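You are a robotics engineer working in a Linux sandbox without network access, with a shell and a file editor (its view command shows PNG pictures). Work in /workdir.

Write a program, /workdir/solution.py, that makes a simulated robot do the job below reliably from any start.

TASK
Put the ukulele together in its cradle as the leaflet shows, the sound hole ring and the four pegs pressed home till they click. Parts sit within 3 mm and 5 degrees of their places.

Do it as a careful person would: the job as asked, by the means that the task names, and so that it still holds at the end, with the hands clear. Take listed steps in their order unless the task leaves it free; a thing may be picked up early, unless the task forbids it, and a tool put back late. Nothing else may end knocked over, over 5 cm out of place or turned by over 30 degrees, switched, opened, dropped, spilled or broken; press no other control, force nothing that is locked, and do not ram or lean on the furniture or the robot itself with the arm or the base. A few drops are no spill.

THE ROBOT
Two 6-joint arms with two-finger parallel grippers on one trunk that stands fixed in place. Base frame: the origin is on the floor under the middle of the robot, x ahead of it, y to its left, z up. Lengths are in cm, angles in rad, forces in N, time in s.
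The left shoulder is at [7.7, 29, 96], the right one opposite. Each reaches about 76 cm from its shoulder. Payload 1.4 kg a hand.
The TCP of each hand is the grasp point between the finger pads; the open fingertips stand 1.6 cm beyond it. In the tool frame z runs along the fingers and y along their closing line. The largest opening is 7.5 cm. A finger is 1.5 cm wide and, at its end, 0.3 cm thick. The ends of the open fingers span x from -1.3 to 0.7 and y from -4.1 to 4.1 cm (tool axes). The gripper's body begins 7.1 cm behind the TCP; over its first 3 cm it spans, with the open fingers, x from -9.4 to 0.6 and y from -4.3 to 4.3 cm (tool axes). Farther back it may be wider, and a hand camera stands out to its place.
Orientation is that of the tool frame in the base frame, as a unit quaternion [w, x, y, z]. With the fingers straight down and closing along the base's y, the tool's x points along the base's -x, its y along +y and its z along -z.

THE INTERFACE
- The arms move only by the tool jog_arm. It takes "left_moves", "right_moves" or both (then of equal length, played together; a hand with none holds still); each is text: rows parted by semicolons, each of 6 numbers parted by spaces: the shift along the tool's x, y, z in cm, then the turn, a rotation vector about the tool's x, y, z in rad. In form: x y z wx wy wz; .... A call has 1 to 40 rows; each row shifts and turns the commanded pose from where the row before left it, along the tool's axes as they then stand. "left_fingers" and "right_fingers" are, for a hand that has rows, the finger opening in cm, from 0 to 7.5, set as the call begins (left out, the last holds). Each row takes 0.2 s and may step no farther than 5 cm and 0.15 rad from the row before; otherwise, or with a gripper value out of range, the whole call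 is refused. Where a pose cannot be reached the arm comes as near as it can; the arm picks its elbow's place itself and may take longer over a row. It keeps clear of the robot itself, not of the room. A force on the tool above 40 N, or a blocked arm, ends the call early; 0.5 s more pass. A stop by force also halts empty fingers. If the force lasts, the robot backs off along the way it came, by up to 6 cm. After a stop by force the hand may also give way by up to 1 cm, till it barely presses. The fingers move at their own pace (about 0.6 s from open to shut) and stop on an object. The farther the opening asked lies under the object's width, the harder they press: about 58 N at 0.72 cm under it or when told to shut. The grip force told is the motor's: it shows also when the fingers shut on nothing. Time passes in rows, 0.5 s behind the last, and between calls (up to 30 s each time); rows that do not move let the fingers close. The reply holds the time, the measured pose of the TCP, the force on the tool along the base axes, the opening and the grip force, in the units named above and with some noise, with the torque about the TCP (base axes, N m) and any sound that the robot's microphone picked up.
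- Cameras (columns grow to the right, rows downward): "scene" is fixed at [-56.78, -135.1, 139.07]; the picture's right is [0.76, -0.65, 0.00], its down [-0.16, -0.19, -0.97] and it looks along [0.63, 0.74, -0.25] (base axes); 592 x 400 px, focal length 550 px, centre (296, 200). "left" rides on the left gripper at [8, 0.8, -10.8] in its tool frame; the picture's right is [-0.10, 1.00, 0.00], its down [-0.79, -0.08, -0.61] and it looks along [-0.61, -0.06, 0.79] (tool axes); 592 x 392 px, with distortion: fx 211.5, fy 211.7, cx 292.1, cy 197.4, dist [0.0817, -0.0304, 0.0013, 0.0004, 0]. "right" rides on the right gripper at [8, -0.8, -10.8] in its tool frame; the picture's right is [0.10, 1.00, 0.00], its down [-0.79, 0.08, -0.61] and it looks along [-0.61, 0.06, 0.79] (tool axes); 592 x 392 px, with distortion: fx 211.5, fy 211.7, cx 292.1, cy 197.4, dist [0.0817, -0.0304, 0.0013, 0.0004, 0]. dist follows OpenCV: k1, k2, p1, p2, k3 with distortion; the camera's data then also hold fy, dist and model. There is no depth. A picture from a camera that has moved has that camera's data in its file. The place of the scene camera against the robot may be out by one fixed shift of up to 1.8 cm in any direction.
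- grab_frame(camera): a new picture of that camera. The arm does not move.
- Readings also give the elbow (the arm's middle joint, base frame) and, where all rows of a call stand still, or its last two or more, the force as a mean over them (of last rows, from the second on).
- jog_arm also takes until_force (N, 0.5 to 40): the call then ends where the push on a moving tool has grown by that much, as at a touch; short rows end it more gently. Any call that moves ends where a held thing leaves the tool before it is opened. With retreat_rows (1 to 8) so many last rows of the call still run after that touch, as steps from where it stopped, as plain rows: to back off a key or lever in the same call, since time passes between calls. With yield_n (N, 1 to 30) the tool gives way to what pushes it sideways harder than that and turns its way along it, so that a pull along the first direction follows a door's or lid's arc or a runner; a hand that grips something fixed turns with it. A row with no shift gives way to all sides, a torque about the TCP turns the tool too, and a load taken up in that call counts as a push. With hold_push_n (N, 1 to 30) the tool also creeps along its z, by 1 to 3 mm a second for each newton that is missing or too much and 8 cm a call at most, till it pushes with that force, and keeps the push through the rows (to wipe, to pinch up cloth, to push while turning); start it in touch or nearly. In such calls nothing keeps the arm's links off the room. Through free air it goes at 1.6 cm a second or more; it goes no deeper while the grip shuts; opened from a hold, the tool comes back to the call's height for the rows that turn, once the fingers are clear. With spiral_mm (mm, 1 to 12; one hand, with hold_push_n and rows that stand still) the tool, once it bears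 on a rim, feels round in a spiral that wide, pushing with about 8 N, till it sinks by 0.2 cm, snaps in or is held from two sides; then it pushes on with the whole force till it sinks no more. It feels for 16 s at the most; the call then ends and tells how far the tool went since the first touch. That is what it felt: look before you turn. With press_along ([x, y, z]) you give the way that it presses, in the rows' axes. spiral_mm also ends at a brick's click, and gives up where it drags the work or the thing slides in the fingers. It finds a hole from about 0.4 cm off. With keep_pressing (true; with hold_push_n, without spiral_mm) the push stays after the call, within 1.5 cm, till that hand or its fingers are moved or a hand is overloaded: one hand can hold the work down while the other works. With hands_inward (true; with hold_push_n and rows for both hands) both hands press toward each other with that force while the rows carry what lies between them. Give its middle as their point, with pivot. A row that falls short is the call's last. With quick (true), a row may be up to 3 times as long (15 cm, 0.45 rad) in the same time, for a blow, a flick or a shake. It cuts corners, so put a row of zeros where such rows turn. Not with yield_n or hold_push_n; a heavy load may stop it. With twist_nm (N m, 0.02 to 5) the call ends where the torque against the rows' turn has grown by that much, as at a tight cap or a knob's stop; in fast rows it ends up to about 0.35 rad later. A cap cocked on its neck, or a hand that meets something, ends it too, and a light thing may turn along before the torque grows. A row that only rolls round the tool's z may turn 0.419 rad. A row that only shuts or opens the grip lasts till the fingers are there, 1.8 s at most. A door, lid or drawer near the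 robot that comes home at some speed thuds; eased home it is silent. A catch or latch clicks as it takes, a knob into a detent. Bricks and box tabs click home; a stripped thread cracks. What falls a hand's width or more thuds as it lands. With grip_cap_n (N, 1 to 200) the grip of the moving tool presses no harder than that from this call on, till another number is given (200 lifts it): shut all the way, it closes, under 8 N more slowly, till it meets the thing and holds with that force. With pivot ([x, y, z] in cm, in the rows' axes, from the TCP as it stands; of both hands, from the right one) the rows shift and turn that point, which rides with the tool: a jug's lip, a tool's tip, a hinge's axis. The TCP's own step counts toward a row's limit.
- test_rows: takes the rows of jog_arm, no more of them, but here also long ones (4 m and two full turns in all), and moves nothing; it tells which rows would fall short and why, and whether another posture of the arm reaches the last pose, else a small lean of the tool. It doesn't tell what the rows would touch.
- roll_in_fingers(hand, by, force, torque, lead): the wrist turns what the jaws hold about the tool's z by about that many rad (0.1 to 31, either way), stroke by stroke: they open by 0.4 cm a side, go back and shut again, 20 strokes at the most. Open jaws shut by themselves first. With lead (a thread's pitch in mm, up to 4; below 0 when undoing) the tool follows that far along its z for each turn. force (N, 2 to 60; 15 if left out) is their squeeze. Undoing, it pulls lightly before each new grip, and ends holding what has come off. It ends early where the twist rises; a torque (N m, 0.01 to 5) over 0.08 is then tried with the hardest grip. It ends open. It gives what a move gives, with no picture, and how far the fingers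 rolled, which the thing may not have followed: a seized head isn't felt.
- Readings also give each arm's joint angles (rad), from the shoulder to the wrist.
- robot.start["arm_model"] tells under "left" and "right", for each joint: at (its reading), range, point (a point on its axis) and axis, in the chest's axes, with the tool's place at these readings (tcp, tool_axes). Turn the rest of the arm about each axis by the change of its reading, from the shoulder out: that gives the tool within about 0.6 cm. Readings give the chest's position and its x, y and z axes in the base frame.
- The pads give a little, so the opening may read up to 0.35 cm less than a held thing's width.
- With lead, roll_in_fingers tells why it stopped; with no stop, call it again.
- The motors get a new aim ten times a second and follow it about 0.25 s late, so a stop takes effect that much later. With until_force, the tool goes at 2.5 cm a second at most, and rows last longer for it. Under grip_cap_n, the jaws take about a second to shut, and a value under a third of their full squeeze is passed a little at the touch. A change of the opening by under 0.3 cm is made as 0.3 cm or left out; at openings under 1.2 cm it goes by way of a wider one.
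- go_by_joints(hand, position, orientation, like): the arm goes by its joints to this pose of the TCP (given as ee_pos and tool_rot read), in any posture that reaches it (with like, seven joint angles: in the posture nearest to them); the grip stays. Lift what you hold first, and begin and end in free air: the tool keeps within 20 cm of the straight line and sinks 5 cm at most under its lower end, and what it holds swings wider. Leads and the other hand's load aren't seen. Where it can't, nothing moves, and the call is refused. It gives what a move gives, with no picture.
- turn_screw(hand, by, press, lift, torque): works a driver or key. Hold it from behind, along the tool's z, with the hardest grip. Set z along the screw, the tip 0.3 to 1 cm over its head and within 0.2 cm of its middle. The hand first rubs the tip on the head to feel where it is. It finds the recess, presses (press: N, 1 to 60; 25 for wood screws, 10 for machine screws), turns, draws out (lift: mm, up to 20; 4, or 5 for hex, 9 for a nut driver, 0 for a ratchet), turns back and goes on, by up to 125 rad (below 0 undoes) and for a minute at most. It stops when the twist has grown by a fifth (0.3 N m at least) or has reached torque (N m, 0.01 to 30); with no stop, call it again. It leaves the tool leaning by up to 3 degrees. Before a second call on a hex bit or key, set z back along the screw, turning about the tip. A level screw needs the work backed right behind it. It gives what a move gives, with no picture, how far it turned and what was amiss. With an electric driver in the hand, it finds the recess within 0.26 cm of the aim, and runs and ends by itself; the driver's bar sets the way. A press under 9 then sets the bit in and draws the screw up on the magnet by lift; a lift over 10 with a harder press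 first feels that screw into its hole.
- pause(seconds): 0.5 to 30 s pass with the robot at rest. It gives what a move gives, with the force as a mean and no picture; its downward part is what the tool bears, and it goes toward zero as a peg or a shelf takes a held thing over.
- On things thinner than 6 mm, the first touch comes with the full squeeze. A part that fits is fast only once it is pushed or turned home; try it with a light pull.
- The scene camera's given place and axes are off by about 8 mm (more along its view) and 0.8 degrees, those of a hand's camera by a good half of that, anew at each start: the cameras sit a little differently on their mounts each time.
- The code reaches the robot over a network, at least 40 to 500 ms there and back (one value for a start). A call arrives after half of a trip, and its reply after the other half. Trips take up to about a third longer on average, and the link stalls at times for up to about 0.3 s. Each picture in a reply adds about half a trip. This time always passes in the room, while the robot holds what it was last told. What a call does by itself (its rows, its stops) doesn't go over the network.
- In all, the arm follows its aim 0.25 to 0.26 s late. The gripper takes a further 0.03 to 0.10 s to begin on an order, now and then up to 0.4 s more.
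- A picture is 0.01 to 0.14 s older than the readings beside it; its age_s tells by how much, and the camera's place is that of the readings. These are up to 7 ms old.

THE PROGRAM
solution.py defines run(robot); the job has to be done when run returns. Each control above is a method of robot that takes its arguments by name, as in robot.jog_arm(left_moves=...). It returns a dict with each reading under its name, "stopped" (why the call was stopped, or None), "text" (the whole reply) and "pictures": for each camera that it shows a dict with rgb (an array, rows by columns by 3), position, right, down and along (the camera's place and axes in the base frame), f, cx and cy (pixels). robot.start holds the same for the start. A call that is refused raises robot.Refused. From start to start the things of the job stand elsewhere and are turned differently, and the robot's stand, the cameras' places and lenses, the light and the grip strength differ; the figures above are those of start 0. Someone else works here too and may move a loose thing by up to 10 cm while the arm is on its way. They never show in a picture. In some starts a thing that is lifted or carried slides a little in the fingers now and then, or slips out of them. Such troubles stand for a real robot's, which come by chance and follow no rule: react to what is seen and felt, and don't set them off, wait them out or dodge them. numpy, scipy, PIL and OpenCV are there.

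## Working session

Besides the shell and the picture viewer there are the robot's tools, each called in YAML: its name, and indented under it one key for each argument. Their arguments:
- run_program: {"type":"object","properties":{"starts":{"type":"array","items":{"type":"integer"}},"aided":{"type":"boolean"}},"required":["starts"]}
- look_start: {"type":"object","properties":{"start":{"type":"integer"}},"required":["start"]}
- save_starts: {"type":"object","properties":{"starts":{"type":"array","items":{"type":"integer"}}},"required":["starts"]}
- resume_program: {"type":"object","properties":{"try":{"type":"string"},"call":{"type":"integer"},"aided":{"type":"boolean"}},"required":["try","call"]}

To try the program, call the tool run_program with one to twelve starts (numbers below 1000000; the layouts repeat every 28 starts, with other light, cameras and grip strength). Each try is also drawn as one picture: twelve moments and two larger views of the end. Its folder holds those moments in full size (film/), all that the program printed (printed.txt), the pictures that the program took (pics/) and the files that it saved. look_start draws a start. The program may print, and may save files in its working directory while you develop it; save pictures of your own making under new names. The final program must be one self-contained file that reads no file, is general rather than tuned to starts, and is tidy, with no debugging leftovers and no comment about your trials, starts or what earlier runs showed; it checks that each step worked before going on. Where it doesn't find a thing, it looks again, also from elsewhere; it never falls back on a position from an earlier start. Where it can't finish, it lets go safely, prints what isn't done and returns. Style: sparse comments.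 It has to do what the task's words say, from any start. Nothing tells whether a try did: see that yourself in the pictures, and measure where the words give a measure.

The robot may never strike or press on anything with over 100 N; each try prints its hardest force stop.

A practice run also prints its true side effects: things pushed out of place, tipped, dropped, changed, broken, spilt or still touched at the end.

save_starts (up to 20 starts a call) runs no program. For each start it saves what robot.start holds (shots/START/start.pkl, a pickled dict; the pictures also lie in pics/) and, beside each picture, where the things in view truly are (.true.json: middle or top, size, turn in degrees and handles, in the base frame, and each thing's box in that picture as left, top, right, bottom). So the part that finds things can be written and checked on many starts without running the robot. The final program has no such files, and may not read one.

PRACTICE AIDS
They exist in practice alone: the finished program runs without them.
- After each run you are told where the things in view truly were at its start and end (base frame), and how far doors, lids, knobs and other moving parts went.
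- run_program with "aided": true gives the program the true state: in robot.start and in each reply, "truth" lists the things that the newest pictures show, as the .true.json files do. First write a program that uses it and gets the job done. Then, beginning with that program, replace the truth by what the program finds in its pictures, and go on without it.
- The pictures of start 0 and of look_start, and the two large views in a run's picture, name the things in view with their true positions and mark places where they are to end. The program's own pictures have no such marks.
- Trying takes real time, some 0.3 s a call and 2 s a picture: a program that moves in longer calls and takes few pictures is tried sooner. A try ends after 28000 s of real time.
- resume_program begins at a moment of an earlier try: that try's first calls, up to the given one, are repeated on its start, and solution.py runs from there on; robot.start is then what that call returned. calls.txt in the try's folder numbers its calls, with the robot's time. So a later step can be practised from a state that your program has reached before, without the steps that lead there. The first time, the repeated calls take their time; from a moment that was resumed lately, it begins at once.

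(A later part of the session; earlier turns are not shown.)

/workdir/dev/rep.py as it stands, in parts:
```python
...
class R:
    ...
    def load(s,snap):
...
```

```bash
cd /workdir/runs/040_start0; ls | grep -v "^o[0-9]" ; cat /workdir/dev/run_a.py; cat /workdir/dev/crop.py
```

```text
calls.txt
ck1.pkl
ck2.pkl
ck3.pkl
ck4.pkl
ck5.pkl
ck6.pkl
ck7.pkl
dumps.pkl
film
film.png
log.txt
pics
printed.txt
solution.py
_run=run; _Job=Job
def run(robot):
    import traceback,pickle,os,time
    global checkpoint,Job
    class Count:
        n=0; start=robot.start; Refused=robot.Refused; pics=0; k=0
        def __getattr__(s,k):
            def f(**a):
                Count.n+=1; Count.pics+=k=='grab_frame'; r=getattr(robot,k)(**a)
                if r.get('truth'): TRUTH['now']=r['truth']['things'] if isinstance(r['truth'],dict) else r['truth']
                return r
            return f
    t0=time.time(); cfg=eval(open('/workdir/dev/cfg.txt').read()); cfg={**cfg.get('all',{}),**cfg.get(int(os.getcwd().split('start')[-1]),{})}
    TRUTH['also']=cfg.get('also',('body',))
    class Stop(Exception): pass
    global log
    log0=log
    def log(*a):
        log0(*a); Count.tr=getattr(Count,'tr',0)+(a[0]=='TROUBLE')
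        if Count.tr>cfg.get('troubles',99) and a[0]=='TROUBLE': raise Stop
    def checkpoint(job):
        Count.k+=1; P=job.parts+[job.body]
        pickle.dump(dict(n=Count.n,k=Count.k,table=job.table.T,hauls=job.hauls,clicked=[s.clicked for s in job.seats],arms=[{a:v for a,v in vars(x).items() if a not in('robot','held','partner')} for x in job.arms],
            parts=[dict({a:v for a,v in vars(p).items() if a not in('shape','seat','riders','tried')},seat=p.seat and job.seats.index(p.seat),riders=[job.parts.index(r) for r in p.riders]) for p in P]),open('ck%d.pkl'%Count.k,'wb'))
        done=sum(bool(s.part) for s in job.seats)
        log('CHECKPOINT',Count.k,'done',done,'call',Count.n,'pics',Count.pics,'t',int(time.time()-t0))
        pickle.dump(DUMPS,open('dumps.pkl','wb'))
        if done>=cfg.get('stop',99) or Count.k>=cfg.get('stopk',99): raise Stop
    if cfg.get('ck'):
        d=pickle.load(open(cfg['ck'],'rb')); Count.n=d['n']; Count.k=d['k']-2; Arm.__init__=lambda s,r,n:vars(s).update(d['arms'][n=='right'],robot=r,held=None)
        def Job(r):
            job=_Job(r); job.table.T=d['table']; job.hauls=d['hauls']; job.located=set(job.arms)
            for s,c in zip(job.seats,d['clicked']): s.clicked=c
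            for p,v in zip(job.parts+[job.body],d['parts']):
                vars(p).update(v,seat=None if v['seat'] is None else job.seats[v['seat']],riders=[job.parts[r] for r in v['riders']])
                if p.seat: p.seat.part=p
            exec(cfg.get('code',''),globals(),locals())
            return job
    try: _run(Count())
    except Stop: pass
    except Exception: print(traceback.format_exc()[-500:])
    pickle.dump(DUMPS,open('dumps.pkl','wb'))
"""crop.py run kind snap... : raw + overlay crops around a part"""
import sys,numpy as np,cv2
from rep import *
run,kind=sys.argv[1:3]; r=R(run); tiles=[]
for sn in map(int,sys.argv[3:]):
    job,arm,v,d=r.load(sn)
    ps=[p for p in job.parts if p.name==kind]; p=min(ps,key=lambda p:(not p.riding,v.range_of(p)))
    c=S.apply(v.frame(p),p.middle); px=v.pixels(c[:2]/c[2]).astype(int); h=int(__import__('os').environ.get('H',60))
    o=cv2.imread(r.d+'/o%03d.jpg'%sn); raw=v.rgb[...,::-1].clip(0,255)
    raw=(255*(raw/255)**.7).astype(np.uint8)
    a=cv2.resize(cv2.getRectSubPix(raw,(2*h,2*h),tuple(map(float,px))),(360,360),interpolation=cv2.INTER_CUBIC)
    b=cv2.resize(cv2.getRectSubPix(o,(4*h,4*h),tuple(map(float,2*px+.5))),(360,360),interpolation=cv2.INTER_CUBIC)
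    cv2.putText(a,str(sn),(5,20),0,.7,(0,255,255),2); tiles.append(np.vstack([a,b]))
cv2.imwrite('/tmp/c.jpg',np.hstack(tiles))
```

```bash
cd /workdir/dev; python - <<'E'
import pickle
D=pickle.load(open('/workdir/runs/040_start0/dumps.pkl','rb'))
for d in D:
    if d['snap']>=35 and d['snap']<75:
        print(d['snap'],d['arm'],[(t['name'][-9:],t['centre'],t['yaw'],t['tilt']) for t in d['truth'] if t['name'].endswith(('nut','neck','fretboard'))])
print(D[36]['truth'])
E
H=36 python crop.py 040_start0 nut 36 37 38 40
```

```text
35 left [('lele neck', [48.5, -14.7, 78.7], -97.0, 0), ('fretboard', [49.3, -7.9, 80.8], -97.0, 0), ('tring nut', [48.0, -18.1, 82.8], -97.0, 2)]
36 left [('lele neck', [48.5, -14.7, 78.7], -97.0, 0), ('fretboard', [49.3, -7.9, 80.8], -97.0, 0), ('tring nut', [47.8, -18.5, 82.2], -97.0, 1)]
37 right [('lele neck', [48.6, -14.6, 78.7], -97.0, 0), ('fretboard', [49.4, -7.7, 80.8], -97.0, 0), ('tring nut', [47.9, -18.4, 81.0], -97.0, 20)]
38 right [('lele neck', [48.5, -14.7, 78.7], -97.0, 0), ('fretboard', [49.4, -7.8, 80.8], -97.0, 0), ('tring nut', [48.1, -18.5, 81.0], -97.0, 23)]
40 right [('lele neck', [48.5, -14.7, 78.7], -97.0, 0), ('fretboard', [49.4, -7.8, 80.8], -97.0, 0), ('tring nut', [48.1, -18.5, 81.0], -97.0, 23)]
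42 right [('lele neck', [48.5, -14.7, 78.7], -97.0, 0), ('fretboard', [49.4, -7.8, 80.8], -97.0, 0), ('tring nut', [48.1, -18.5, 81.0], -97.0, 23)]
44 right [('lele neck', [48.5, -14.7, 78.7], -97.0, 0), ('fretboard', [49.4, -7.8, 80.8], -97.0, 0), ('tring nut', [48.1, -18.5, 81.0], -97.0, 23)]
46 right [('lele neck', [48.5, -14.7, 78.7], -97.0, 0), ('fretboard', [49.4, -7.8, 80.8], -97.0, 0), ('tring nut', [48.1, -18.5, 81.0], -97.0, 23)]
47 right [('lele neck', [48.5, -14.7, 78.7], -97.0, 0), ('fretboard', [49.4, -7.8, 80.8], -97.0, 0), ('tring nut', [48.1, -18.5, 81.0], -97.0, 23)]
48 right [('lele neck', [48.5, -14.7, 78.7], -97.0, 0), ('fretboard', [49.2, -7.9, 83.2], -97.0, 1), ('tring nut', [47.9, -18.6, 83.5], -97.0, 22)]
49 right [('lele neck', [48.5, -14.7, 78.7], -97.0, 0), ('fretboard', [49.3, -8.8, 87.3], -97.0, 22), ('tring nut', [48.1, -18.8, 83.4], -97.0, 1)]
50 right [('lele neck', [48.5, -14.7, 78.7], -97.0, 0), ('fretboard', [49.2, -8.7, 85.5], -97.0, 19), ('tring nut', [47.9, -18.9, 82.1], -97.0, 3)]
51 right [('lele neck', [48.5, -14.7, 78.7], -97.0, 0), ('fretboard', [49.3, -8.4, 85.1], -97.0, 17), ('tring nut', [48.0, -18.7, 82.1], -97.0, 4)]
52 right [('lele neck', [48.5, -14.7, 78.7], -97.0, 0), ('fretboard', [49.4, -8.4, 85.1], -97.0, 16), ('tring nut', [48.1, -18.7, 82.3], -97.0, 5)]
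53 right [('lele neck', [48.5, -14.7, 78.7], -97.0, 0), ('fretboard', [49.3, -8.4, 84.5], -97.0, 13), ('tring nut', [48.0, -18.9, 82.2], -97.0, 7)]
54 right [('lele neck', [48.5, -14.7, 78.6], -97.0, 0), ('fretboard', [49.3, -19.4, 82.5], 174.0, 27), ('tring nut', [39.6, -18.3, 78.0], 174.0, 5)]
55 right [('lele neck', [48.6, -14.7, 78.7], -97.0, 1), ('fretboard', [47.2, -19.3, 80.8], 173.0, 1), ('tring nut', [38.1, -18.3, 75.1], 171.0, 90)]
56 right [('lele neck', [48.1, -14.2, 78.8], -97.0, 0), ('fretboard', [47.4, -12.0, 82.4], -119.0, 16), ('tring nut', [38.1, -18.3, 75.1], 170.0, 90)]
57 right [('lele neck', [48.2, -14.2, 78.7], -97.0, 0), ('fretboard', [44.3, -9.9, 79.6], -154.0, 26), ('tring nut', [38.1, -18.3, 75.1], 171.0, 90)]
58 right [('lele neck', [48.2, -14.2, 78.7], -97.0, 0), ('fretboard', [44.3, -9.9, 79.6], -154.0, 26), ('tring nut', [38.1, -18.3, 75.1], 171.0, 90)]
59 right [('lele neck', [48.2, -14.2, 78.7], -97.0, 0), ('fretboard', [44.3, -9.9, 79.6], -154.0, 26), ('tring nut', [38.1, -18.3, 75.1], 171.0, 90)]
60 right [('lele neck', [48.2, -14.2, 78.7], -97.0, 0), ('fretboard', [44.3, -9.9, 79.6], -154.0, 26), ('tring nut', [38.1, -18.3, 75.1], 171.0, 90)]
61 left [('lele neck', [48.2, -14.2, 78.7], -97.0, 0), ('fretboard', [44.3, -9.9, 79.6], -154.0, 26), ('tring nut', [38.1, -18.3, 75.1], 171.0, 90)]
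62 left [('lele neck', [48.2, -14.2, 78.7], -97.0, 0), ('fretboard', [44.3, -9.9, 79.6], -154.0, 26), ('tring nut', [38.1, -18.3, 75.1], 171.0, 90)]
63 right [('lele neck', [48.2, -14.2, 78.7], -97.0, 0), ('fretboard', [44.3, -9.9, 79.6], -154.0, 26), ('tring nut', [38.1, -18.3, 75.1], 171.0, 90)]
64 right [('lele neck', [48.2, -14.2, 78.7], -97.0, 0), ('fretboard', [44.3, -9.9, 79.6], -154.0, 26)]
65 right [('lele neck', [48.2, -14.3, 78.7], -97.0, 0), ('fretboard', [43.8, -9.3, 79.4], -148.0, 26)]
66 right [('lele neck', [48.2, -14.3, 78.7], -97.0, 0), ('fretboard', [43.8, -9.3, 79.4], -148.0, 26)]
67 right [('lele neck', [48.2, -14.3, 78.7], -97.0, 0), ('fretboard', [43.8, -9.3, 79.4], -148.0, 26), ('tring nut', [38.1, -18.3, 75.1], 171.0, 90)]
68 right [('lele neck', [48.2, -14.3, 78.7], -97.0, 0), ('fretboard', [43.8, -9.3, 79.4], -148.0, 26), ('tring nut', [38.1, -18.3, 75.1], 171.0, 90)]
69 right [('lele neck', [48.2, -14.3, 78.7], -97.0, 0), ('fretboard', [43.8, -9.3, 79.4], -148.0, 26), ('tring nut', [38.1, -18.3, 75.1], 171.0, 90)]
70 right [('lele neck', [48.2, -14.3, 78.7], -97.0, 0), ('fretboard', [43.8, -9.3, 79.4], -148.0, 26)]
71 right [('lele neck', [48.2, -14.3, 78.7], -97.0, 0), ('fretboard', [43.8, -9.3, 79.4], -148.0, 26)]
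72 right [('lele neck', [48.2, -14.3, 78.7], -97.0, 0), ('fretboard', [43.8, -9.3, 79.4], -148.0, 26)]
73 left [('lele neck', [48.2, -14.3, 78.7], -97.0, 0), ('fretboard', [43.8, -9.3, 79.4], -148.0, 26), ('tring nut', [38.1, -18.3, 75.1], 171.0, 90)]
74 left [('lele neck', [48.2, -14.3, 78.7], -97.0, 0), ('fretboard', [43.8, -9.3, 79.4], -148.0, 26), ('tring nut', [38.1, -18.3, 75.1], 171.0, 90)]
[{'name': 'ukulele neck', 'centre': [48.6, -14.6, 78.7], 'size': [31.5, 4.6, 4.7], 'yaw': -97.0, 'tilt': 0, 'foot_top_z': [76.3, 81.0]}, {'name': 'ukulele fretboard', 'centre': [49.4, -7.7, 80.8], 'size': [21.0, 4.6, 0.6], 'yaw': -97.0, 'tilt': 0, 'foot_top_z': [80.5, 81.1]}, {'name': 'ebony string nut', 'centre': [47.9, -18.4, 81.0], 'size': [0.5, 3.6, 1.1], 'yaw': -97.0, 'tilt': 20, 'foot_top_z': [80.4, 81.6]}, {'name': 'ukulele bridge', 'centre': [33.0, 10.7, 75.4], 'size': [2.2, 6.8, 1.0], 'yaw': -77.0, 'tilt': 0, 'foot_top_z': [74.9, 75.8]}, {'name': 'sound hole ring', 'centre': [43.1, 30.7, 75.4], 'size': [5.6, 5.6, 1.1], 'yaw': -23.0, 'tilt': 0, 'foot_top_z': [74.9, 76.0]}, {'name': 'friction peg', 'centre': [39.8, -35.5, 76.5], 'size': [1.9, 1.1, 7.3], 'yaw': -5.0, 'tilt': 90, 'foot_top_z': [75.9, 77.1]}, {'name': 'friction peg', 'centre': [44.0, -35.9, 76.5], 'size': [1.9, 1.1, 7.3], 'yaw': -5.0, 'tilt': 90, 'foot_top_z': [75.9, 77.1]}, {'name': 'friction peg', 'centre': [48.2, -36.4, 76.5], 'size': [1.9, 1.1, 7.3], 'yaw': -5.0, 'tilt': 90, 'foot_top_z': [75.9, 77.1]}, {'name': 'friction peg', 'centre': [52.3, -36.8, 76.5], 'size': [1.9, 1.1, 7.3], 'yaw': -5.0, 'tilt': 90, 'foot_top_z': [75.9, 77.1]}, {'name': 'ukulele work board', 'centre': [43.6, -1.7, 76.9], 'size': [80.0, 32.0, 5.8], 'yaw': -96.0, 'tilt': 0, 'foot_top_z': [74.0, 79.8]}, {'name': 'ukulele body', 'centre':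 [51.5, 11.4, 78.0], 'size': [24.0, 16.0, 6.2], 'yaw': -96.0, 'tilt': 0, 'foot_top_z': [74.9, 81.1]}, {'name': 'yellow patch plug', 'centre': [65.5, -45.2, 74.7], 'size': [1.4, 1.4, 7.0], 'yaw': -90.0, 'tilt': 90, 'foot_top_z': [74.0, 75.4]}, {'name': 'yellow patch plug', 'centre': [65.5, -49.4, 74.7], 'size': [1.4, 1.4, 7.0], 'yaw': -90.0, 'tilt': 90, 'foot_top_z': [74.0, 75.4]}, {'name': 'patch chart', 'centre': [59.9, -7.3, 55.8], 'size': [42.0, 19.3, 26.5], 'yaw': -90.0, 'tilt': 0, 'foot_top_z': [42.5, 69.0]}, {'name': 'green patch plug', 'centre': [65.5, -53.6, 74.7], 'size': [1.4, 1.4, 7.0], 'yaw': -90.0, 'tilt': 90, 'foot_top_z': [74.0, 75.4]}, {'name': 'yellow pedal lead', 'centre': [76.4, -47.3, 74.3], 'corners': [[69.0, -49.4, 74.7], [82.0, -49.7, 74.2], [81.9, -45.1, 74.2], [69.0, -45.2, 74.7]], 'top_z': 74.7}]
```

View /tmp/c.jpg

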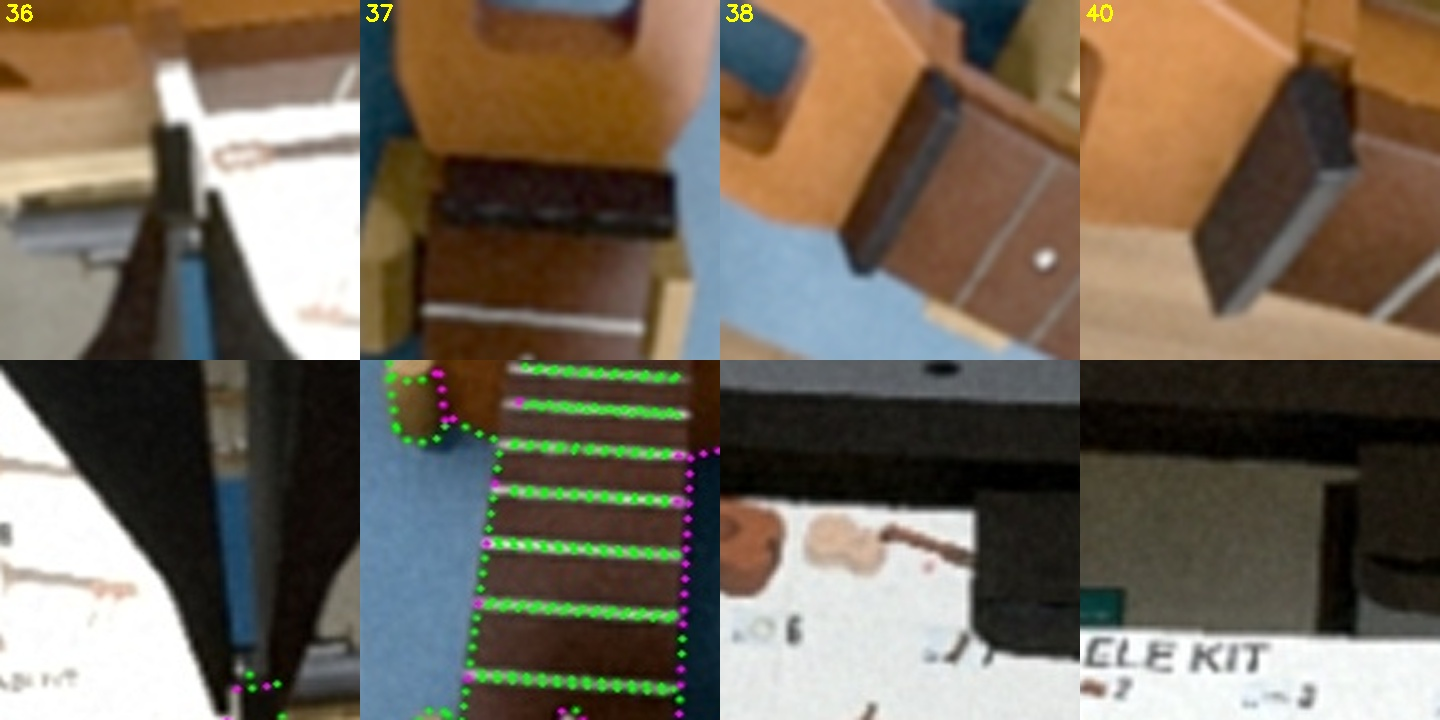

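```bash
cd /workdir/runs/040_start18; sed 's/  */ /g; s/\[ /[/g; s/, /,/g' log.txt | awk '/ROUTE neck/{f=1} f' | grep -v "snap\|^travel" | sed 's/T\[[^T]*$//' | cut -c1-170 | head -150
```

```text
ROUTE neck 0.86 left lean/tilt [-45.00 0.00] [0.00 -1.35 0.28] [-16.42 -32.24 2.31] True
look left 0.83 [0.71 0.10 -0.27 0.05 0.66 -0.19] body 0.92 36 neck 0.79 125
look left 0.81 [0.06 -0.07 0.01 0.09 0.04 0.12] neck 0.78 135
 adv 1.65 0 0.00 [-0.05 -0.03 0.03] [-16.54 -18.98 4.82] [-0.13 -0.03 0.14] 
 adv 1.36 0.45 0.16 [-0.05 -0.12 0.12] [-16.54 -19.28 4.71] [-0.18 0.07 0.36] 
 adv 0.78 0.45 0.02 [-0.14 0.09 -0.09] [-16.63 -19.48 4.08] [0.20 0.26 -0.32] 
 adv 0.37 0.45 0.06 [-0.09 -0.02 0.02] [-16.58 -19.87 3.90] [0.16 0.06 -0.08] 
 adv -0.03 0.37 0.04 [0.06 0.06 -0.06] [-16.42 -20.07 3.54] [0.19 0.04 -0.04] 
gripped neck 4.31 4.27 [-0.28 0.20 0.02 -0.09 -0.17 0.23]
look left 0.87 [0.04 -0.01 0.08 -0.09 0.15 -0.16] neck 0.75 135
 held [-0.01 0.01 0.05 0.06 1.19 -0.02] [-17.39 -31.29 3.44] [-2.70 2.11] T[28.6,-22.6,78.4] y-97.0 t4 
look left 0.83 [-0.03 -0.06 0.02 0.02 -0.12 -0.14] body 0.91 140 neck 0.69 142
 held [0.01 0.10 0.02 -2.06 0.28 0.33] [0.22 -26.16 10.25] [-0.06 -2.18] T[46.5,-19.7,84.6] y-97.0 t1 
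 refit neck 0.69 1.33 1.00
look left 0.83 [0.04 -0.03 0.04 0.10 -0.04 -0.04] body 0.90 142 neck 0.77 134
 held [0.01 -0.10 -0.02 2.23 0.37 -0.40] [-0.18 -26.18 7.78] [-0.40 2.51] T[46.2,-19.6,82.7] y-97.0 t2 
 adv 0.56 0 0.00 [0.01 0.00 0.00] [0.26 -11.49 6.26] [-0.12 -0.04 -0.26] T[46.6,-19.8,84.1] y-97.0 t4 
 adv 0.58 0.20 0.22 [0.28 -0.11 0.00] [0.53 -11.60 6.28] [-0.50 -0.32 0.42] T[46.8,-20.0,84.2] y-97.0 t5 
 adv 0.32 0.40 0.16 [-0.08 0.08 -0.00] [0.17 -11.41 6.02] [0.10 0.08 0.04] T[46.5,-19.8,83.9] y-97.0 t4 
 adv 0.35 0.20 0.39 [-0.05 -0.01 -0.00] [0.20 -11.50 6.05] [-0.02 -0.09 -0.05] T[46.5,-19.8,84.0] y-97.0 t4 
 adv 0.04 0.40 0.28 [-0.08 0.01 -0.00] [0.17 -11.48 5.74] [0.22 0.07 0.01] T[46.5,-19.8,83.6] y-97.0 t4 
 adv -0.13 0.15 0.26 [0.06 -0.12 0.00] [0.31 -11.60 5.57] [-0.22 -0.26 -0.16] T[46.7,-20.0,83.5] y-97.0 t4 
 adv 4.12 0 0.00 [0.06 -0.12 0.00] [0.31 -11.60 5.57] [-0.22 -0.26 -0.16] T[46.7,-20.0,83.5] y-97.0 t4 
 adv 4.10 0.15 0.13 [0.07 -0.13 0.00] [0.32 -11.62 5.55] [0.06 -0.31 0.49] T[46.5,-19.9,83.4] y-97.0 t4 
 adv 4.09 0.30 0.27 [0.02 -0.09 -0.00] [0.27 -11.58 5.54] [-0.01 -0.21 0.03] T[46.6,-19.9,83.4] y-97.0 t4 
 adv 4.07 0.45 0.40 [0.03 -0.10 -0.00] [0.28 -11.59 5.52] [0.02 -0.20 -0.01] T[46.6,-19.9,83.4] y-97.0 t4 
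 adv 4.06 0.60 0.54 [0.08 -0.06 0.00] [0.33 -11.55 5.51] [-0.04 -0.10 0.27] T[46.6,-19.9,83.3] y-97.0 t4 
 adv 1.05 0 0.00 [0.01 0.01 0.00] [0.33 -11.55 5.51] [-0.04 -0.10 0.27] T[46.6,-19.9,83.3] y-97.0 t4 
 adv 1.07 0.15 0.17 [0.02 0.02 -0.00] [0.35 -11.55 5.56] [-0.08 -0.13 0.31] T[46.6,-19.9,83.3] y-97.0 t4 
 adv 1.05 0.30 0.30 [0.02 0.02 -0.00] [0.34 -11.53 5.57] [-0.09 -0.14 0.30] T[46.6,-19.9,83.3] y-97.0 t4 
 adv 0.88 0.45 0.28 [0.04 0.04 0.00] [0.24 -11.39 5.55] [-0.22 -0.39 0.46] T[46.5,-19.7,83.3] y-97.0 t4 
 adv 0.76 0.15 0.31 [0.04 0.04 0.00] [0.16 -11.31 5.53] [-0.37 -0.36 0.54] T[46.4,-19.7,83.3] y-97.0 t4 
 adv 0.55 0.30 0.25 [-0.01 -0.01 -0.00] [-0.05 -11.22 5.43] [-0.17 -0.26 0.41] T[46.2,-19.5,83.2] y-97.0 t4 
 adv 0.47 0.15 0.32 [-0.03 -0.03 0.00] [-0.12 -11.17 5.37] [-0.21 -0.28 0.44] T[46.2,-19.5,83.1] y-97.0 t4 
 adv 0.41 0.30 0.41 [-0.04 -0.04 -0.00] [-0.17 -11.14 5.38] [-0.27 -0.41 0.64] T[46.1,-19.4,83.2] y-97.0 t4 
 adv 0.34 0.15 0.49 [-0.04 -0.04 -0.00] [-0.23 -11.09 5.36] [-0.44 -0.52 0.78] T[46.1,-19.4,83.2] y-97.0 t4 
 adv 0.27 0.30 0.58 [-0.05 -0.05 0.00] [-0.28 -11.06 5.38] [-0.55 -0.59 1.00] T[46.0,-19.3,83.2] y-97.0 t5 
 adv 0.27 0.15 0.72 [-0.05 -0.05 0.00] [-0.28 -11.05 5.38] [-0.67 -0.67 1.13] T[46.0,-19.3,83.3] y-97.0 t5 
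 adv 0.23 0.30 0.83 [-0.02 -0.02 0.00] [-0.28 -10.99 5.41] [-0.87 -0.79 1.80] T[45.8,-19.3,83.3] y-98.0 t5 
 adv 0.18 0.45 0.93 [-0.01 -0.01 -0.00] [-0.31 -10.95 5.45] [-0.97 -0.85 2.06] T[45.8,-19.2,83.4] y-98.0 t6 
 adv 0.17 0.60 1.07 [-0.01 -0.01 -0.00] [-0.31 -10.95 5.47] [-1.18 -0.99 2.29] T[45.7,-19.2,83.4] y-98.0 t6 
 adv 0.17 0.75 1.22 [-0.00 -0.00 0.00] [-0.31 -10.94 5.49] [-1.24 -1.14 2.58] T[45.7,-19.2,83.5] y-98.0 t6 
 adv 0.12 0.90 1.33 [-0.02 -0.02 0.00] [-0.36 -10.93 5.58] [-1.45 -1.36 2.88] T[45.7,-19.2,83.6] y-98.0 t7 
 adv 0.88 0 0.00 [0.00 0.00 -0.00] [-0.36 -10.93 5.58] [-1.45 -1.36 2.88] T[45.7,-19.2,83.6] y-98.0 t7 
 adv 0.74 0.20 0.07 [0.01 -0.01 0.00] [-0.34 -10.94 5.44] [-1.38 -1.71 3.00] T[45.6,-19.1,83.6] y-98.0 t7 
 adv 0.67 0.20 0.20 [-0.01 -0.02 -0.00] [-0.37 -10.95 5.37] [-1.29 -1.78 3.20] T[45.5,-19.1,83.6] y-98.0 t7 
 adv 0.65 0.40 0.37 [-0.01 0.01 -0.00] [-0.37 -10.92 5.34] [-1.37 -1.70 3.11] T[45.5,-19.1,83.5] y-98.0 t7 
 adv 0.63 0.60 0.56 [-0.00 0.00 -0.00] [-0.36 -10.92 5.33] [-1.39 -1.72 3.12] T[45.5,-19.1,83.5] y-98.0 t7 
 twist 0.00 3.86 [-0.33 0.30 -0.00] T[45.9,-19.2,83.6] y-97.0 t7 
 twist 1.50 3.85 [-0.26 0.37 -0.00] T[46.2,-19.2,83.6] y-96.0 t7 
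 twist 2.00 3.81 [-0.26 0.41 -0.00] T[46.0,-19.2,83.5] y-97.0 t7 
 twist 0.50 3.81 [-0.34 0.33 -0.00] T[45.5,-19.1,83.4] y-98.0 t7 
 twist -1.00 3.82 [-0.35 0.27 -0.00] T[45.2,-19.1,83.4] y-100.0 t7 
 twist -2.00 3.81 [-0.35 0.31 -0.00] T[45.6,-19.1,83.4] y-98.0 t7 
 twist -0.50 3.81 [-0.32 0.35 -0.00] T[45.8,-19.2,83.4] y-97.0 t7 
look left 0.84 [-0.08 0.10 0.17 0.01 -0.14 0.17] body 0.90 159 neck 0.74 129
 held [0.00 -0.01 0.02 1.06 0.15 -0.02] [-0.55 -26.13 8.98] [6.93 -3.58] T[45.9,-19.3,83.9] y-98.0 t8 
insert neck 0 False 4.28 [0.05 -0.12 0.00] T[45.9,-19.3,83.9] y-98.0 t8 
look left 0.80 [-0.04 -0.00 -0.10 0.25 0.19 -0.18] body 0.84 149 neck 0.72 136
 held [0.00 0.08 0.03 -1.87 0.02 0.15] [-0.12 -26.13 8.92] [-0.51 -1.71] T[46.2,-19.4,83.3] y-97.0 t0 
 adv 0.33 0 0.00 [0.01 -0.02 0.00] [-0.42 -11.43 6.03] [0.01 -0.02 0.09] T[46.0,-19.5,83.4] y-97.0 t3 
 adv 0.08 0.20 -0.05 [-0.03 -0.03 -0.00] [-0.46 -11.45 5.78] [-0.12 -0.10 -0.24] T[46.0,-19.6,83.1] y-97.0 t3 
 adv -0.04 0.15 -0.02 [0.06 -0.02 0.00] [-0.37 -11.43 5.66] [-0.03 -0.03 0.35] T[45.9,-19.6,83.0] y-98.0 t2 
 adv 4.21 0 0.00 [0.06 -0.02 0.00] [-0.37 -11.43 5.66] [-0.03 -0.03 0.35] T[45.9,-19.6,83.0] y-98.0 t2 
 adv 4.13 0.15 0.08 [0.03 -0.05 0.00] [-0.40 -11.46 5.58] [-0.10 -0.08 -0.10] T[46.0,-19.6,83.0] y-97.0 t3 
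 adv 4.13 0.30 0.22 [0.08 -0.07 0.00] [-0.35 -11.48 5.58] [-0.05 -0.17 0.43] T[45.9,-19.6,82.9] y-98.0 t2 
 adv 4.12 0.45 0.36 [0.05 -0.08 0.00] [-0.38 -11.49 5.57] [-0.04 -0.16 0.13] T[46.0,-19.6,82.9] y-97.0 t3 
 adv 4.13 0.60 0.52 [0.04 -0.08 0.00] [-0.40 -11.49 5.57] [-0.07 -0.18 0.06] T[46.0,-19.6,82.9] y-97.0 t3 
 adv 0.98 0 0.00 [0.05 -0.05 -0.00] [-0.40 -11.49 5.57] [-0.07 -0.18 0.06] T[46.0,-19.6,82.9] y-97.0 t3 
 adv 0.93 0.15 0.10 [0.08 -0.08 0.00] [-0.33 -11.49 5.60] [0.03 -0.12 0.09] T[46.0,-19.6,82.9] y-98.0 t3 
 adv 0.90 0.30 0.22 [0.09 -0.09 0.00] [-0.31 -11.47 5.59] [0.02 -0.11 0.19] T[46.0,-19.6,82.9] y-98.0 t3 
 adv 0.82 0.45 0.29 [0.10 -0.10 -0.00] [-0.24 -11.42 5.49] [0.35 -0.46 0.21] T[46.0,-19.6,82.8] y-98.0 t3 
 adv 0.63 0.15 0.25 [0.03 -0.03 -0.00] [-0.18 -11.21 5.41] [0.32 -0.37 0.06] T[46.1,-19.4,82.6] y-98.0 t3 
 adv 0.61 0.15 0.38 [0.03 -0.03 -0.00] [-0.16 -11.20 5.37] [0.34 -0.35 0.13] T[46.1,-19.4,82.6] y-98.0 t3 
 adv 0.60 0.30 0.52 [0.03 -0.03 0.00] [-0.15 -11.20 5.36] [0.38 -0.43 0.15] T[46.1,-19.3,82.6] y-98.0 t3 
 adv 0.59 0.45 0.66 [0.05 -0.05 0.00] [-0.13 -11.20 5.35] [0.57 -0.45 0.08] T[46.1,-19.3,82.6] y-98.0 t3 
 adv 0.55 0.60 0.77 [0.03 -0.03 0.00] [-0.12 -11.16 5.34] [0.73 -0.62 -0.00] T[46.0,-19.3,82.6] y-98.0 t3 
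 adv 0.55 0.75 0.92 [0.05 -0.05 -0.00] [-0.10 -11.19 5.35] [0.92 -0.61 -0.07] T[46.1,-19.3,82.6] y-98.0 t3 
 adv 0.49 0.90 1.01 [0.07 -0.07 -0.00] [-0.03 -11.17 5.38] [1.04 -0.83 -0.05] T[46.1,-19.3,82.7] y-98.0 t3 
 adv 0.48 0.15 1.15 [0.08 -0.08 0.00] [-0.02 -11.16 5.35] [1.24 -0.99 -0.13] T[46.1,-19.3,82.7] y-98.0 t4 
 adv 0.47 0.30 1.29 [0.08 -0.08 0.00] [-0.01 -11.15 5.36] [1.33 -1.05 -0.11] T[46.1,-19.3,82.8] y-98.0 t4 
 adv 0.47 0.45 1.44 [0.09 -0.09 0.00] [-0.00 -11.17 5.34] [1.56 -1.21 -0.26] T[46.1,-19.3,82.8] y-98.0 t4 
 adv 0.65 0 0.00 [-0.00 0.00 0.00] [-0.00 -11.17 5.34] [1.56 -1.21 -0.26] T[46.1,-19.3,82.8] y-98.0 t4 
 adv 0.64 0.20 0.19 [-0.01 -0.00 -0.00] [-0.01 -11.17 5.33] [1.65 -1.39 -0.21] T[46.1,-19.3,82.8] y-98.0 t4 
 adv 0.59 0.40 0.35 [-0.00 0.00 0.00] [-0.00 -11.16 5.29] [1.66 -1.41 -0.24] T[46.1,-19.3,82.8] y-98.0 t4 
 adv 0.58 0.60 0.54 [-0.02 0.01 -0.00] [-0.02 -11.16 5.28] [1.68 -1.40 -0.27] T[46.1,-19.3,82.8] y-98.0 t4 
 twist 0.00 3.48 [0.18 0.01 0.00] T[46.4,-19.3,82.4] y-97.0 t4 
look left 0.83 [0.04 -0.03 0.05 -0.22 0.03 0.04] body 0.90 169 neck 0.73 107
 held [-0.02 -0.10 0.05 2.98 -0.18 0.33] [0.15 -26.20 7.60] [-4.13 -1.34] T[46.5,-19.4,82.3] y-97.0 t4 
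 press l 0 2.67 [-0.07 -0.17 -0.00] [0.29 -0.54 -0.35] T[46.1,-19.4,80.8] y-98.0 t2 
 press l 0.53 2.56 [-0.08 -0.19 -0.00] [0.22 -0.60 -0.29] T[46.1,-19.5,80.7] y-98.0 t3 
 press l 0.75 2.29 [-0.09 -0.12 -0.00] [0.53 -0.49 -0.28] T[46.0,-19.4,80.3] y-98.0 t3 
 press l 0.95 2.00 [-0.12 -0.15 -0.00] [0.55 -0.42 -0.32] T[46.0,-19.4,80.0] y-98.0 t3 
 press l 1.22 1.74 [-0.10 -0.17 -0.00] [0.55 -0.37 -0.44] T[46.0,-19.4,79.8] y-98.0 t3 
 press l 1.69 1.60 [-0.10 -0.16 -0.00] [0.49 0.17 -0.20] T[46.0,-19.4,79.3] y-98.0 t4 
 press l 2.28 1.52 [-0.16 -0.28 -0.00] [0.06 0.27 -0.26] T[46.0,-19.5,79.2] y-98.0 t5 
 press l 2.87 1.45 [-0.14 -0.30 -0.00] [0.07 0.47 -0.29] T[46.0,-19.5,79.0] y-98.0 t5 
 press l 3.48 1.38 [-0.12 -0.27 -0.00] [0.11 0.49 -0.34] T[46.0,-19.5,78.9] y-98.0 t6 
 press l 4.09 1.31 [-0.24 -0.36 -0.00] [-0.30 0.70 -0.28] T[46.1,-19.5,79.0] y-98.0 t5 
look left 0.82 [0.01 0.01 -0.03 -0.17 -0.21 0.32] body 0.87 289 neck 0.57 79
 held [-0.01 -0.04 0.11 -0.44 -0.05 -0.14] [-0.36 -26.57 5.78] [-0.14 -1.64] T[46.1,-19.5,79.0] y-98.0 t5 
 refit neck 0.75 1.44 0.51
 press l 0.63 1.46 [-0.12 -0.24 -0.00] [0.45 -0.08 0.09] T[45.9,-19.4,79.5] y-98.0 t3 
 press l 1.26 1.43 [-0.13 -0.22 -0.00] [0.51 0.11 0.10] T[45.9,-19.4,79.5] y-98.0 t3 
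 press l 1.51 1.17 [-0.19 -0.19 0.00] [0.48 0.31 0.16] T[45.8,-19.4,79.2] y-98.0 t3 
 press l 2.12 1.12 [-0.19 -0.17 0.00] [0.55 0.26 0.04] T[45.8,-19.4,79.2] y-98.0 t3 
 press l 2.67 1.03 [-0.20 -0.22 0.00] [0.29 0.67 0.14] T[45.8,-19.4,79.1] y-98.0 t3 
 press l 3.29 0.99 [-0.16 -0.19 -0.00] [0.24 0.27 0.20] T[45.8,-19.5,79.0] y-98.0 t4 
 press l 3.87 0.92 [-0.11 -0.14 -0.00] [0.42 0.02 0.17] T[45.9,-19.5,79.0] y-98.0 t3 
 press l 4.49 0.87 [-0.13 -0.12 0.00] [0.68 0.50 0.07] T[45.8,-19.5,79.0] y-98.0 t3 
look left 0.61 [0.02 0.07 0.15 -0.24 0.20 -0.03] body 0.63 279 neck 0.81 28
 held [-0.02 0.01 0.18 2.55 -0.50 0.03] [-0.36 -26.40 4.19] [-0.13 3.07] T[45.7,-19.4,79.1] y-98.0 t3 
insert neck 1 False 1.21 [-0.20 -0.12 -0.00] T[45.7,-19.4,79.1] y-98.0 t3 
look left 0.02 [-0.11 0.03 -0.02 0.01 -0.15 0.08] body 0.00 176 neck 0.30 102
TROUBLE fill a picture does not match the scene
look left 0.05 [0.14 0.09 0.05 -0.15 0.25 0.21] body 0.03 180 neck 0.24 78 fretboard 0.00 7 bridge 0.05 178
TROUBLE fill a picture does not match the scene
look left 0.08 [0.17 -0.37 0.07 0.50 0.27 -0.77] body 0.08 210 neck 0.23 79 fretboard 0.00 18 bridge 0.14 133
TROUBLE fill a picture does not match the scene
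 ! stopped in row 5 (left hand): the arm was blocked; the commanded pose is now the measured one
TROUBLE fill the left arm was stopped: stopped in row 5 (left hand): the arm was blocked; the commanded pose is now the measured one
look left 0.21 [0.70 -0.33 0.33 3.06 1.04 -1.70] body 0.22 192 neck 0.31 91 fretboard 0.08 242 bridge 0.10 101
TROUBLE recover a picture does not match the scene
look left 0.17 [1.01 0.24 0.43 1.67 1.63 0.29] body 0.15 226 neck 0.21 92 fretboard 0.09 317 bridge 0.04 83
TROUBLE recover a picture does not match the scene
 ! heard: thud
look left 0.23 [0.28 0.03 0.06 0.31 0.44 -0.48] body 0.29 168 neck 0.18 90 fretboard 0.02 241 bridge 0.04 100
TROUBLE recover a picture does not match the scene
```

```bash
cd /workdir/dev; cat src/g_space.py
```

```text
# ---------------------------------------------------------------- room to move

CELL, CORNER, GRID = .1, np.array([-45, -80]), (800, 1350)
MARGINS, TRUNK = (.1, .2, .4, .8), (16, 24)
# The leaflet, and the leads that lie on either side of the board: x, y and height.
KEEP_OUT = ((15.5, 19, -34, 9, 4), (19, 30, -34, 9, 25), (-1.2, 30, 29.7, 55, .4), (-1.2, 30, -80, -57.6, .4))


def cells(points):
    i, j = np.moveaxis(((points[..., :2] - CORNER) / CELL).astype(int), -1, 0)
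    return np.clip(i, 0, GRID[0] - 1), np.clip(j, 0, GRID[1] - 1)


def stamp(heights, shape, T):
    corners = apply(T, shape.points)
    (i0, i1), (j0, j1) = cells(np.array([corners.min(0) - .3, corners.max(0) + .5]))
    plan = np.stack(np.meshgrid(np.arange(i0, i1), np.arange(j0, j1), indexing='ij'), -1)
    eye = corners.mean(0) + 300 * Z
    rays = np.c_[(plan.reshape(-1, 2) + .5) * CELL + CORNER - eye[:2], np.full(plan.size // 2, -300.)]
    depth = shape.cast(apply(inv(T), eye), rays @ T[:3, :3])[0].reshape(plan.shape[:2])
    heights[i0:i1, j0:j1] = np.maximum(heights[i0:i1, j0:j1], eye[2] - 300 * depth)


def fill(heights, outline, z):
    cv2.fillConvexPoly(heights, np.int32((outline - CORNER) / CELL)[:, ::-1].copy(), float(z))


def fixed_heights():
    heights = np.full(GRID, TABLE_Z, np.float32)
    fill(heights, rectangle(-22.5, 9.5, -54, 26), 0)
    for name, shape in [*FIXTURES.items(), ('body', SHAPES['body'])]:
        if name not in ('table', 'board'):
            stamp(heights, shape, np.eye(4))
    return heights


def hand_points():
    """Points on the fingertips and on the rest of the hand; the fourth number is the side that they open to."""
    def finger(levels):
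        for z, side in itertools.product(levels, (-1, 1)):
            back, thick = (np.interp(z, (-5.5, -1.13, 1.49), values) for values in ((-6.25, -2.84, -.58), (2.56, .73, .26)))
            yield from ((x, side * y, z, side) for x in np.linspace(back, .62, 3 if z > -2 else 4) for y in (0, thick))

    carriers = [(x, side * 3.3, z, side) for x in (-9, -6, -3, .9) for z in (-6, -9) for side in (-1, 1)]
    palm = [(x, y, z, 0) for x in (-9.4, -4, .9) for y in (-4.7, -1.6, 1.6, 4.7) for z in (-7, -10)]
    camera = [(x, y, z, 0) for x, z in ((4, -11), (7, -10), (9, -9.8), (10.4, -11.4), (10, -13)) for y in (-2, 0, 2)]
    return np.array(list(finger((1.49, .9, .1)))), np.array([*finger((-1.13, -2.5, -4, -5.5)), *carriers, *palm, *camera])


FIXED_HEIGHTS = fixed_heights()
TIPS, HULL = hand_points()


class Space:
    """The heights of all that is in the way, widened by several margins."""

    def __init__(self, placed, table):
        self.heights = FIXED_HEIGHTS.copy()
        for *sides, z in KEEP_OUT:
            fill(self.heights, apply(table, level(rectangle(*sides), 0))[:, :2], z)
        for shape, T in placed:
            stamp(self.heights, shape, T)
        widened = lambda r: cv2.dilate(self.heights, np.ones((2 * round(r / CELL) + 1,) * 2, np.uint8))
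        self.fine = [widened(r) - .04 for r in MARGINS]
        self.coarse = [widened(3 * r) + 1.5 * r for r in MARGINS]

    @staticmethod
    def clear(maps, points):
        """How many of the margins each set of points keeps."""
        where = cells(points)
        return sum((points[..., 2] > m[where]).all(-1) for m in maps)

    def room(self, arm, T, opening, load=np.zeros((0, 3))):
        place = lambda p: p @ np.swapaxes(T[:, :3, :3], 1, 2) + T[:, None, :3, 3]
        opened = lambda p: place(p[:, :3] + np.multiply.outer(opening * np.ones(len(T)) / 2, np.outer(p[:, 3], Y)))
        wrist = place(-TOOL[None])
        ahead = unit((wrist - shoulder(arm.side) - arm.errors[:3]) * (1, 1, 0))
        ahead = unit(np.cross(np.cross(T[:, None, :3, 2], ahead), T[:, None, :3, 2]))
        motors = [wrist + reach * ahead + 4 * d for reach in (0, 6) for d in (-Z, X, -X, Y, -Y)]
        hull = np.concatenate([opened(HULL), *motors], 1)
        at_trunk = (abs(hull[..., :2] - arm.errors[:2]) < TRUNK).all(-1).any(-1)
        return np.minimum(self.clear(self.fine, np.concatenate([opened(TIPS), place(load)], 1)), self.clear(self.coarse, hull)) * ~at_trunk


# ---------------------------------------------------------------- planning

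GAP, HOVER = .6, 5.5
FINGERTIPS, TIP = np.array([(0, 0, 1.2)]), np.array([.6, 0, 1.49])
# Fixtures by which a hand can hold the board: the fingertips' place, the width, a cost.
HANDLES = dict(left=[((x, 20.5, .25), 1.6, cost) for x, cost in ((-4.6, .1), (-3.5, 0), (-2.4, .1), (2.8, .3), (4, .3))] + [((-18, 19.5, .2), 1., .8)],
               right=[((x, -27, z), 2.09, .2 * abs(x)) for x in (-1.5, 0, 1.5) for z in (1.8, 2.6)] + [((-16.5, -33, 1.), 2.04, 0)] +
                     [((x + .5, -45.62, .25), .84, -1.5) for x in PEG_RESTS[:2]])
HAND_LINES = (20, -27)
CRAMPED = np.array([np.inf, 2.2, 1, .3, 0])
Route = collections.namedtuple('Route', 'cost arm grasp target')


def opening_for(width, gap=GAP):
    return np.minimum(width + 2 * gap, 7.5)


def strain(arm, poses, checks=()):
    """Cost of holding each of many stacks of tool poses; infinite out of reach or in collision."""
    slack = np.min([leeway(arm.joints(T)) for T in poses], 0)
    cost = np.where(slack > .02, 14 * np.maximum(.35 - slack, 0) ** 2, np.inf)
    for space, T, opening in checks:
        able = np.isfinite(cost)
        cost[able] += CRAMPED[space.room(arm, T[able], np.broadcast_to(opening, cost.shape)[able])] / len(checks)
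    return cost


def strain_lying(arm, grasps, chosen, T, space=None, taking=True):
    """Cost of the chosen grasps on a part that lies at T (one pose or many)."""
    tool = T[..., None, :, :] @ (grasps.approach if taking else grasps.T)[chosen]
    checks = [(space, backed(tool, d), opening_for(grasps.span[chosen])) for d in ((0, 1.2) if space else ())]
    return strain(arm, [tool, backed(tool, HOVER), moved(tool, 2.5 * Z)], checks)


def strain_seated(arm, seat, space):
    """For each grasp, the least cost of fitting the part with it, and the part's turn in the seat for that."""
    grasps, turns = GRASPS[seat.kind], np.array(SYMMETRIES.get(seat.kind, [np.eye(4)]))
    tool = (seat.T @ turns)[:, None] @ grasps.T
    ends = [moved(tool, -d * seat.way) for d in (dict(ring=.6, peg=.9).get(seat.kind, .28), seat.entry + 1)]
    opening = opening_for(grasps.width, .35)
    cost = strain(arm, [tool, ends[1], backed(ends[0], 3)], [(space, T, opening) for T in ends])
    cost[:, ~grasps.final] = np.inf
    return cost.min(0), turns[cost.argmin(0)]


def free_spots(part, space, turn):
    """Poses in which the part can be put down on the board, and what it costs that they are cramped."""
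    points = (part.shape.points - part.middle) @ turn.T
    height = -points[:, 2].min()
    spots = np.array([pose((x, y, height), rot(a * DEG * Z) @ turn) @ pose(-part.middle)
                      for x in np.arange(-19, -8, 2) for y in np.arange(-40, 23, 3) for a in range(0, 360, 30)])
    points = part.shape.points[::1 + len(points) // 150] @ np.swapaxes(spots[:, :3, :3], 1, 2) + spots[:, None, :3, 3]
    on_board = (abs(points[..., :2] - (-13.75, -14)) < (7.75, 39)).all((1, 2))
    room = space.clear(space.coarse, points + 1.25 * Z) * (space.clear(space.fine, points + .1 * Z) == 4) * on_board
    return spots[room > 0], CRAMPED[room[room > 0]] / 2


def lies_on_side(part):
    return part.name in ('nut', 'saddle') and abs(part.T[2, 2]) < .6


def plan(arms, part, seat, space, later=None):
    """The best next move of a part: into its seat, or to a spot on the board from which that is easier.

    With `later`, the arms as they will stand to the board when the part is fitted, it is always to a spot.
    """
    grasps = GRASPS[part.name]
    loose = part.points[:, 2].min() < .3
    upright = np.flatnonzero((grasps.up @ part.T[2, :3] > .6) & (loose | (grasps.span == grasps.width)))
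    take, fit, routes = {}, {}, [Route(np.inf, None, None, None)]
    for arm, fitter in zip(arms, later or arms):
        tried = sum(1.2 * (norm(grasps.approach - grasps.approach[k]).sum(1) < 1.2) for other, k in part.tried if other is arm)
        take[arm] = np.full(len(grasps.T), np.inf)
        take[arm][upright] = (grasps.cost + tried)[upright] + strain_lying(arm, grasps, upright, part.T, space)
        cost, turns = strain_seated(fitter, seat, space)
        k = (take[arm] + cost).argmin()
        routes += [] if later else [Route(take[arm][k] + cost[k], arm, k, (seat, turns[k]))]
        fit[fitter] = cost + grasps.cost + np.where(grasps.up[:, 2] > .6, 0, np.inf)
    best = min(routes, key=lambda route: route.cost)
    if best.cost < 3.5 or seat.holds(part) and (np.isfinite(best.cost) or part.name == 'peg'):
        return best

    def leg(costs, spots, space=None):
        table = np.full((len(spots), len(arms), len(grasps.T)), np.inf)
        for k, (arm, cost) in enumerate(costs.items()):
            chosen = np.argsort(cost)[:60]
            table[:, k, chosen] = cost[chosen] + strain_lying(arm, grasps, chosen, spots, space, False)
        return table.reshape(len(spots), len(arms) * len(grasps.T))

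    ways = [(RESTING[part.name][0], fit)]
    if lies_on_side(part):
        raising = (grasps.up @ part.T[2, :3] > .6) & (grasps.T[:, 2, 2] < -.75) & (grasps.width > 3) & (grasps.span == grasps.width)
        ways.append((rot(np.sign(part.T[2, 1]) * np.pi / 2 * X), dict.fromkeys(arms, np.where(raising, 8, np.inf))))
    for turn, onward in ways:
        spots, extra = free_spots(part, space, turn)
        extra = extra + 2.5 + .004 * norm(part.place - spots[:, :3, :3] @ part.middle - spots[:, :3, 3])
        first = np.argsort(extra + leg(take, spots).min(1) + leg(onward, spots).min(1).clip(0, 20))[:80]
        put, total = leg(take, spots[first], space), extra[first] + leg(onward, spots[first], space).min(1).clip(0, 20)
        for spot, costs, rest in zip(spots[first], put, total):
            k, grasp = divmod(costs.argmin(), len(grasps.T))
            routes.append(Route(costs.min() + rest, arms[k], grasp, spot))
    return min(routes, key=lambda route: route.cost)


def vice(side, lean, aside, span, free=0.):
    """The tool's pose, in the axes of a peg's seat, with one fingertip on the shaft inside the slot and the other
    a little lower, beyond the button. `span` is the distance from the slot's wall to the button's end."""
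    R = rot(-np.arcsin(.6 / span) * Y) @ np.array([side * Y, side * X, -Z]).T @ rot(lean * DEG * Y)
    return pose((BUTTON_TO_SLOT - 7.3 + free) * X + R @ (aside, -side * (span / 2 + free), -1.84), R)


def plan_haul(arm, shifts, space):
    """The best hold on the board for sliding it along x by two shifts: its cost, shift, pose and width."""
    shift_at = np.poly1d(np.polyfit(HAND_LINES, shifts, 1))
    options = [(shift_at(place[1]), pose(place - R @ TIP, R), width, cost) for place, width, cost in HANDLES[arm.name]
               for R in (leaning(0, lean * DEG) for lean in range(10, 50, 5))]
    shifts, poses, widths, costs = map(np.array, zip(*options))
    ends = np.array([moved(T, shift * X) for T, shift in zip(poses, shifts)])
    costs = costs - 6 * poses[:, 2, 2] + strain(arm, [backed(T, d) for T in (poses, ends) for d in (0, 3)],
                                                [(space, T, opening_for(widths)) for T in (poses, backed(poses, 1.2))])
    return [values[costs.argmin()] for values in (costs, shifts, poses, widths)]
```

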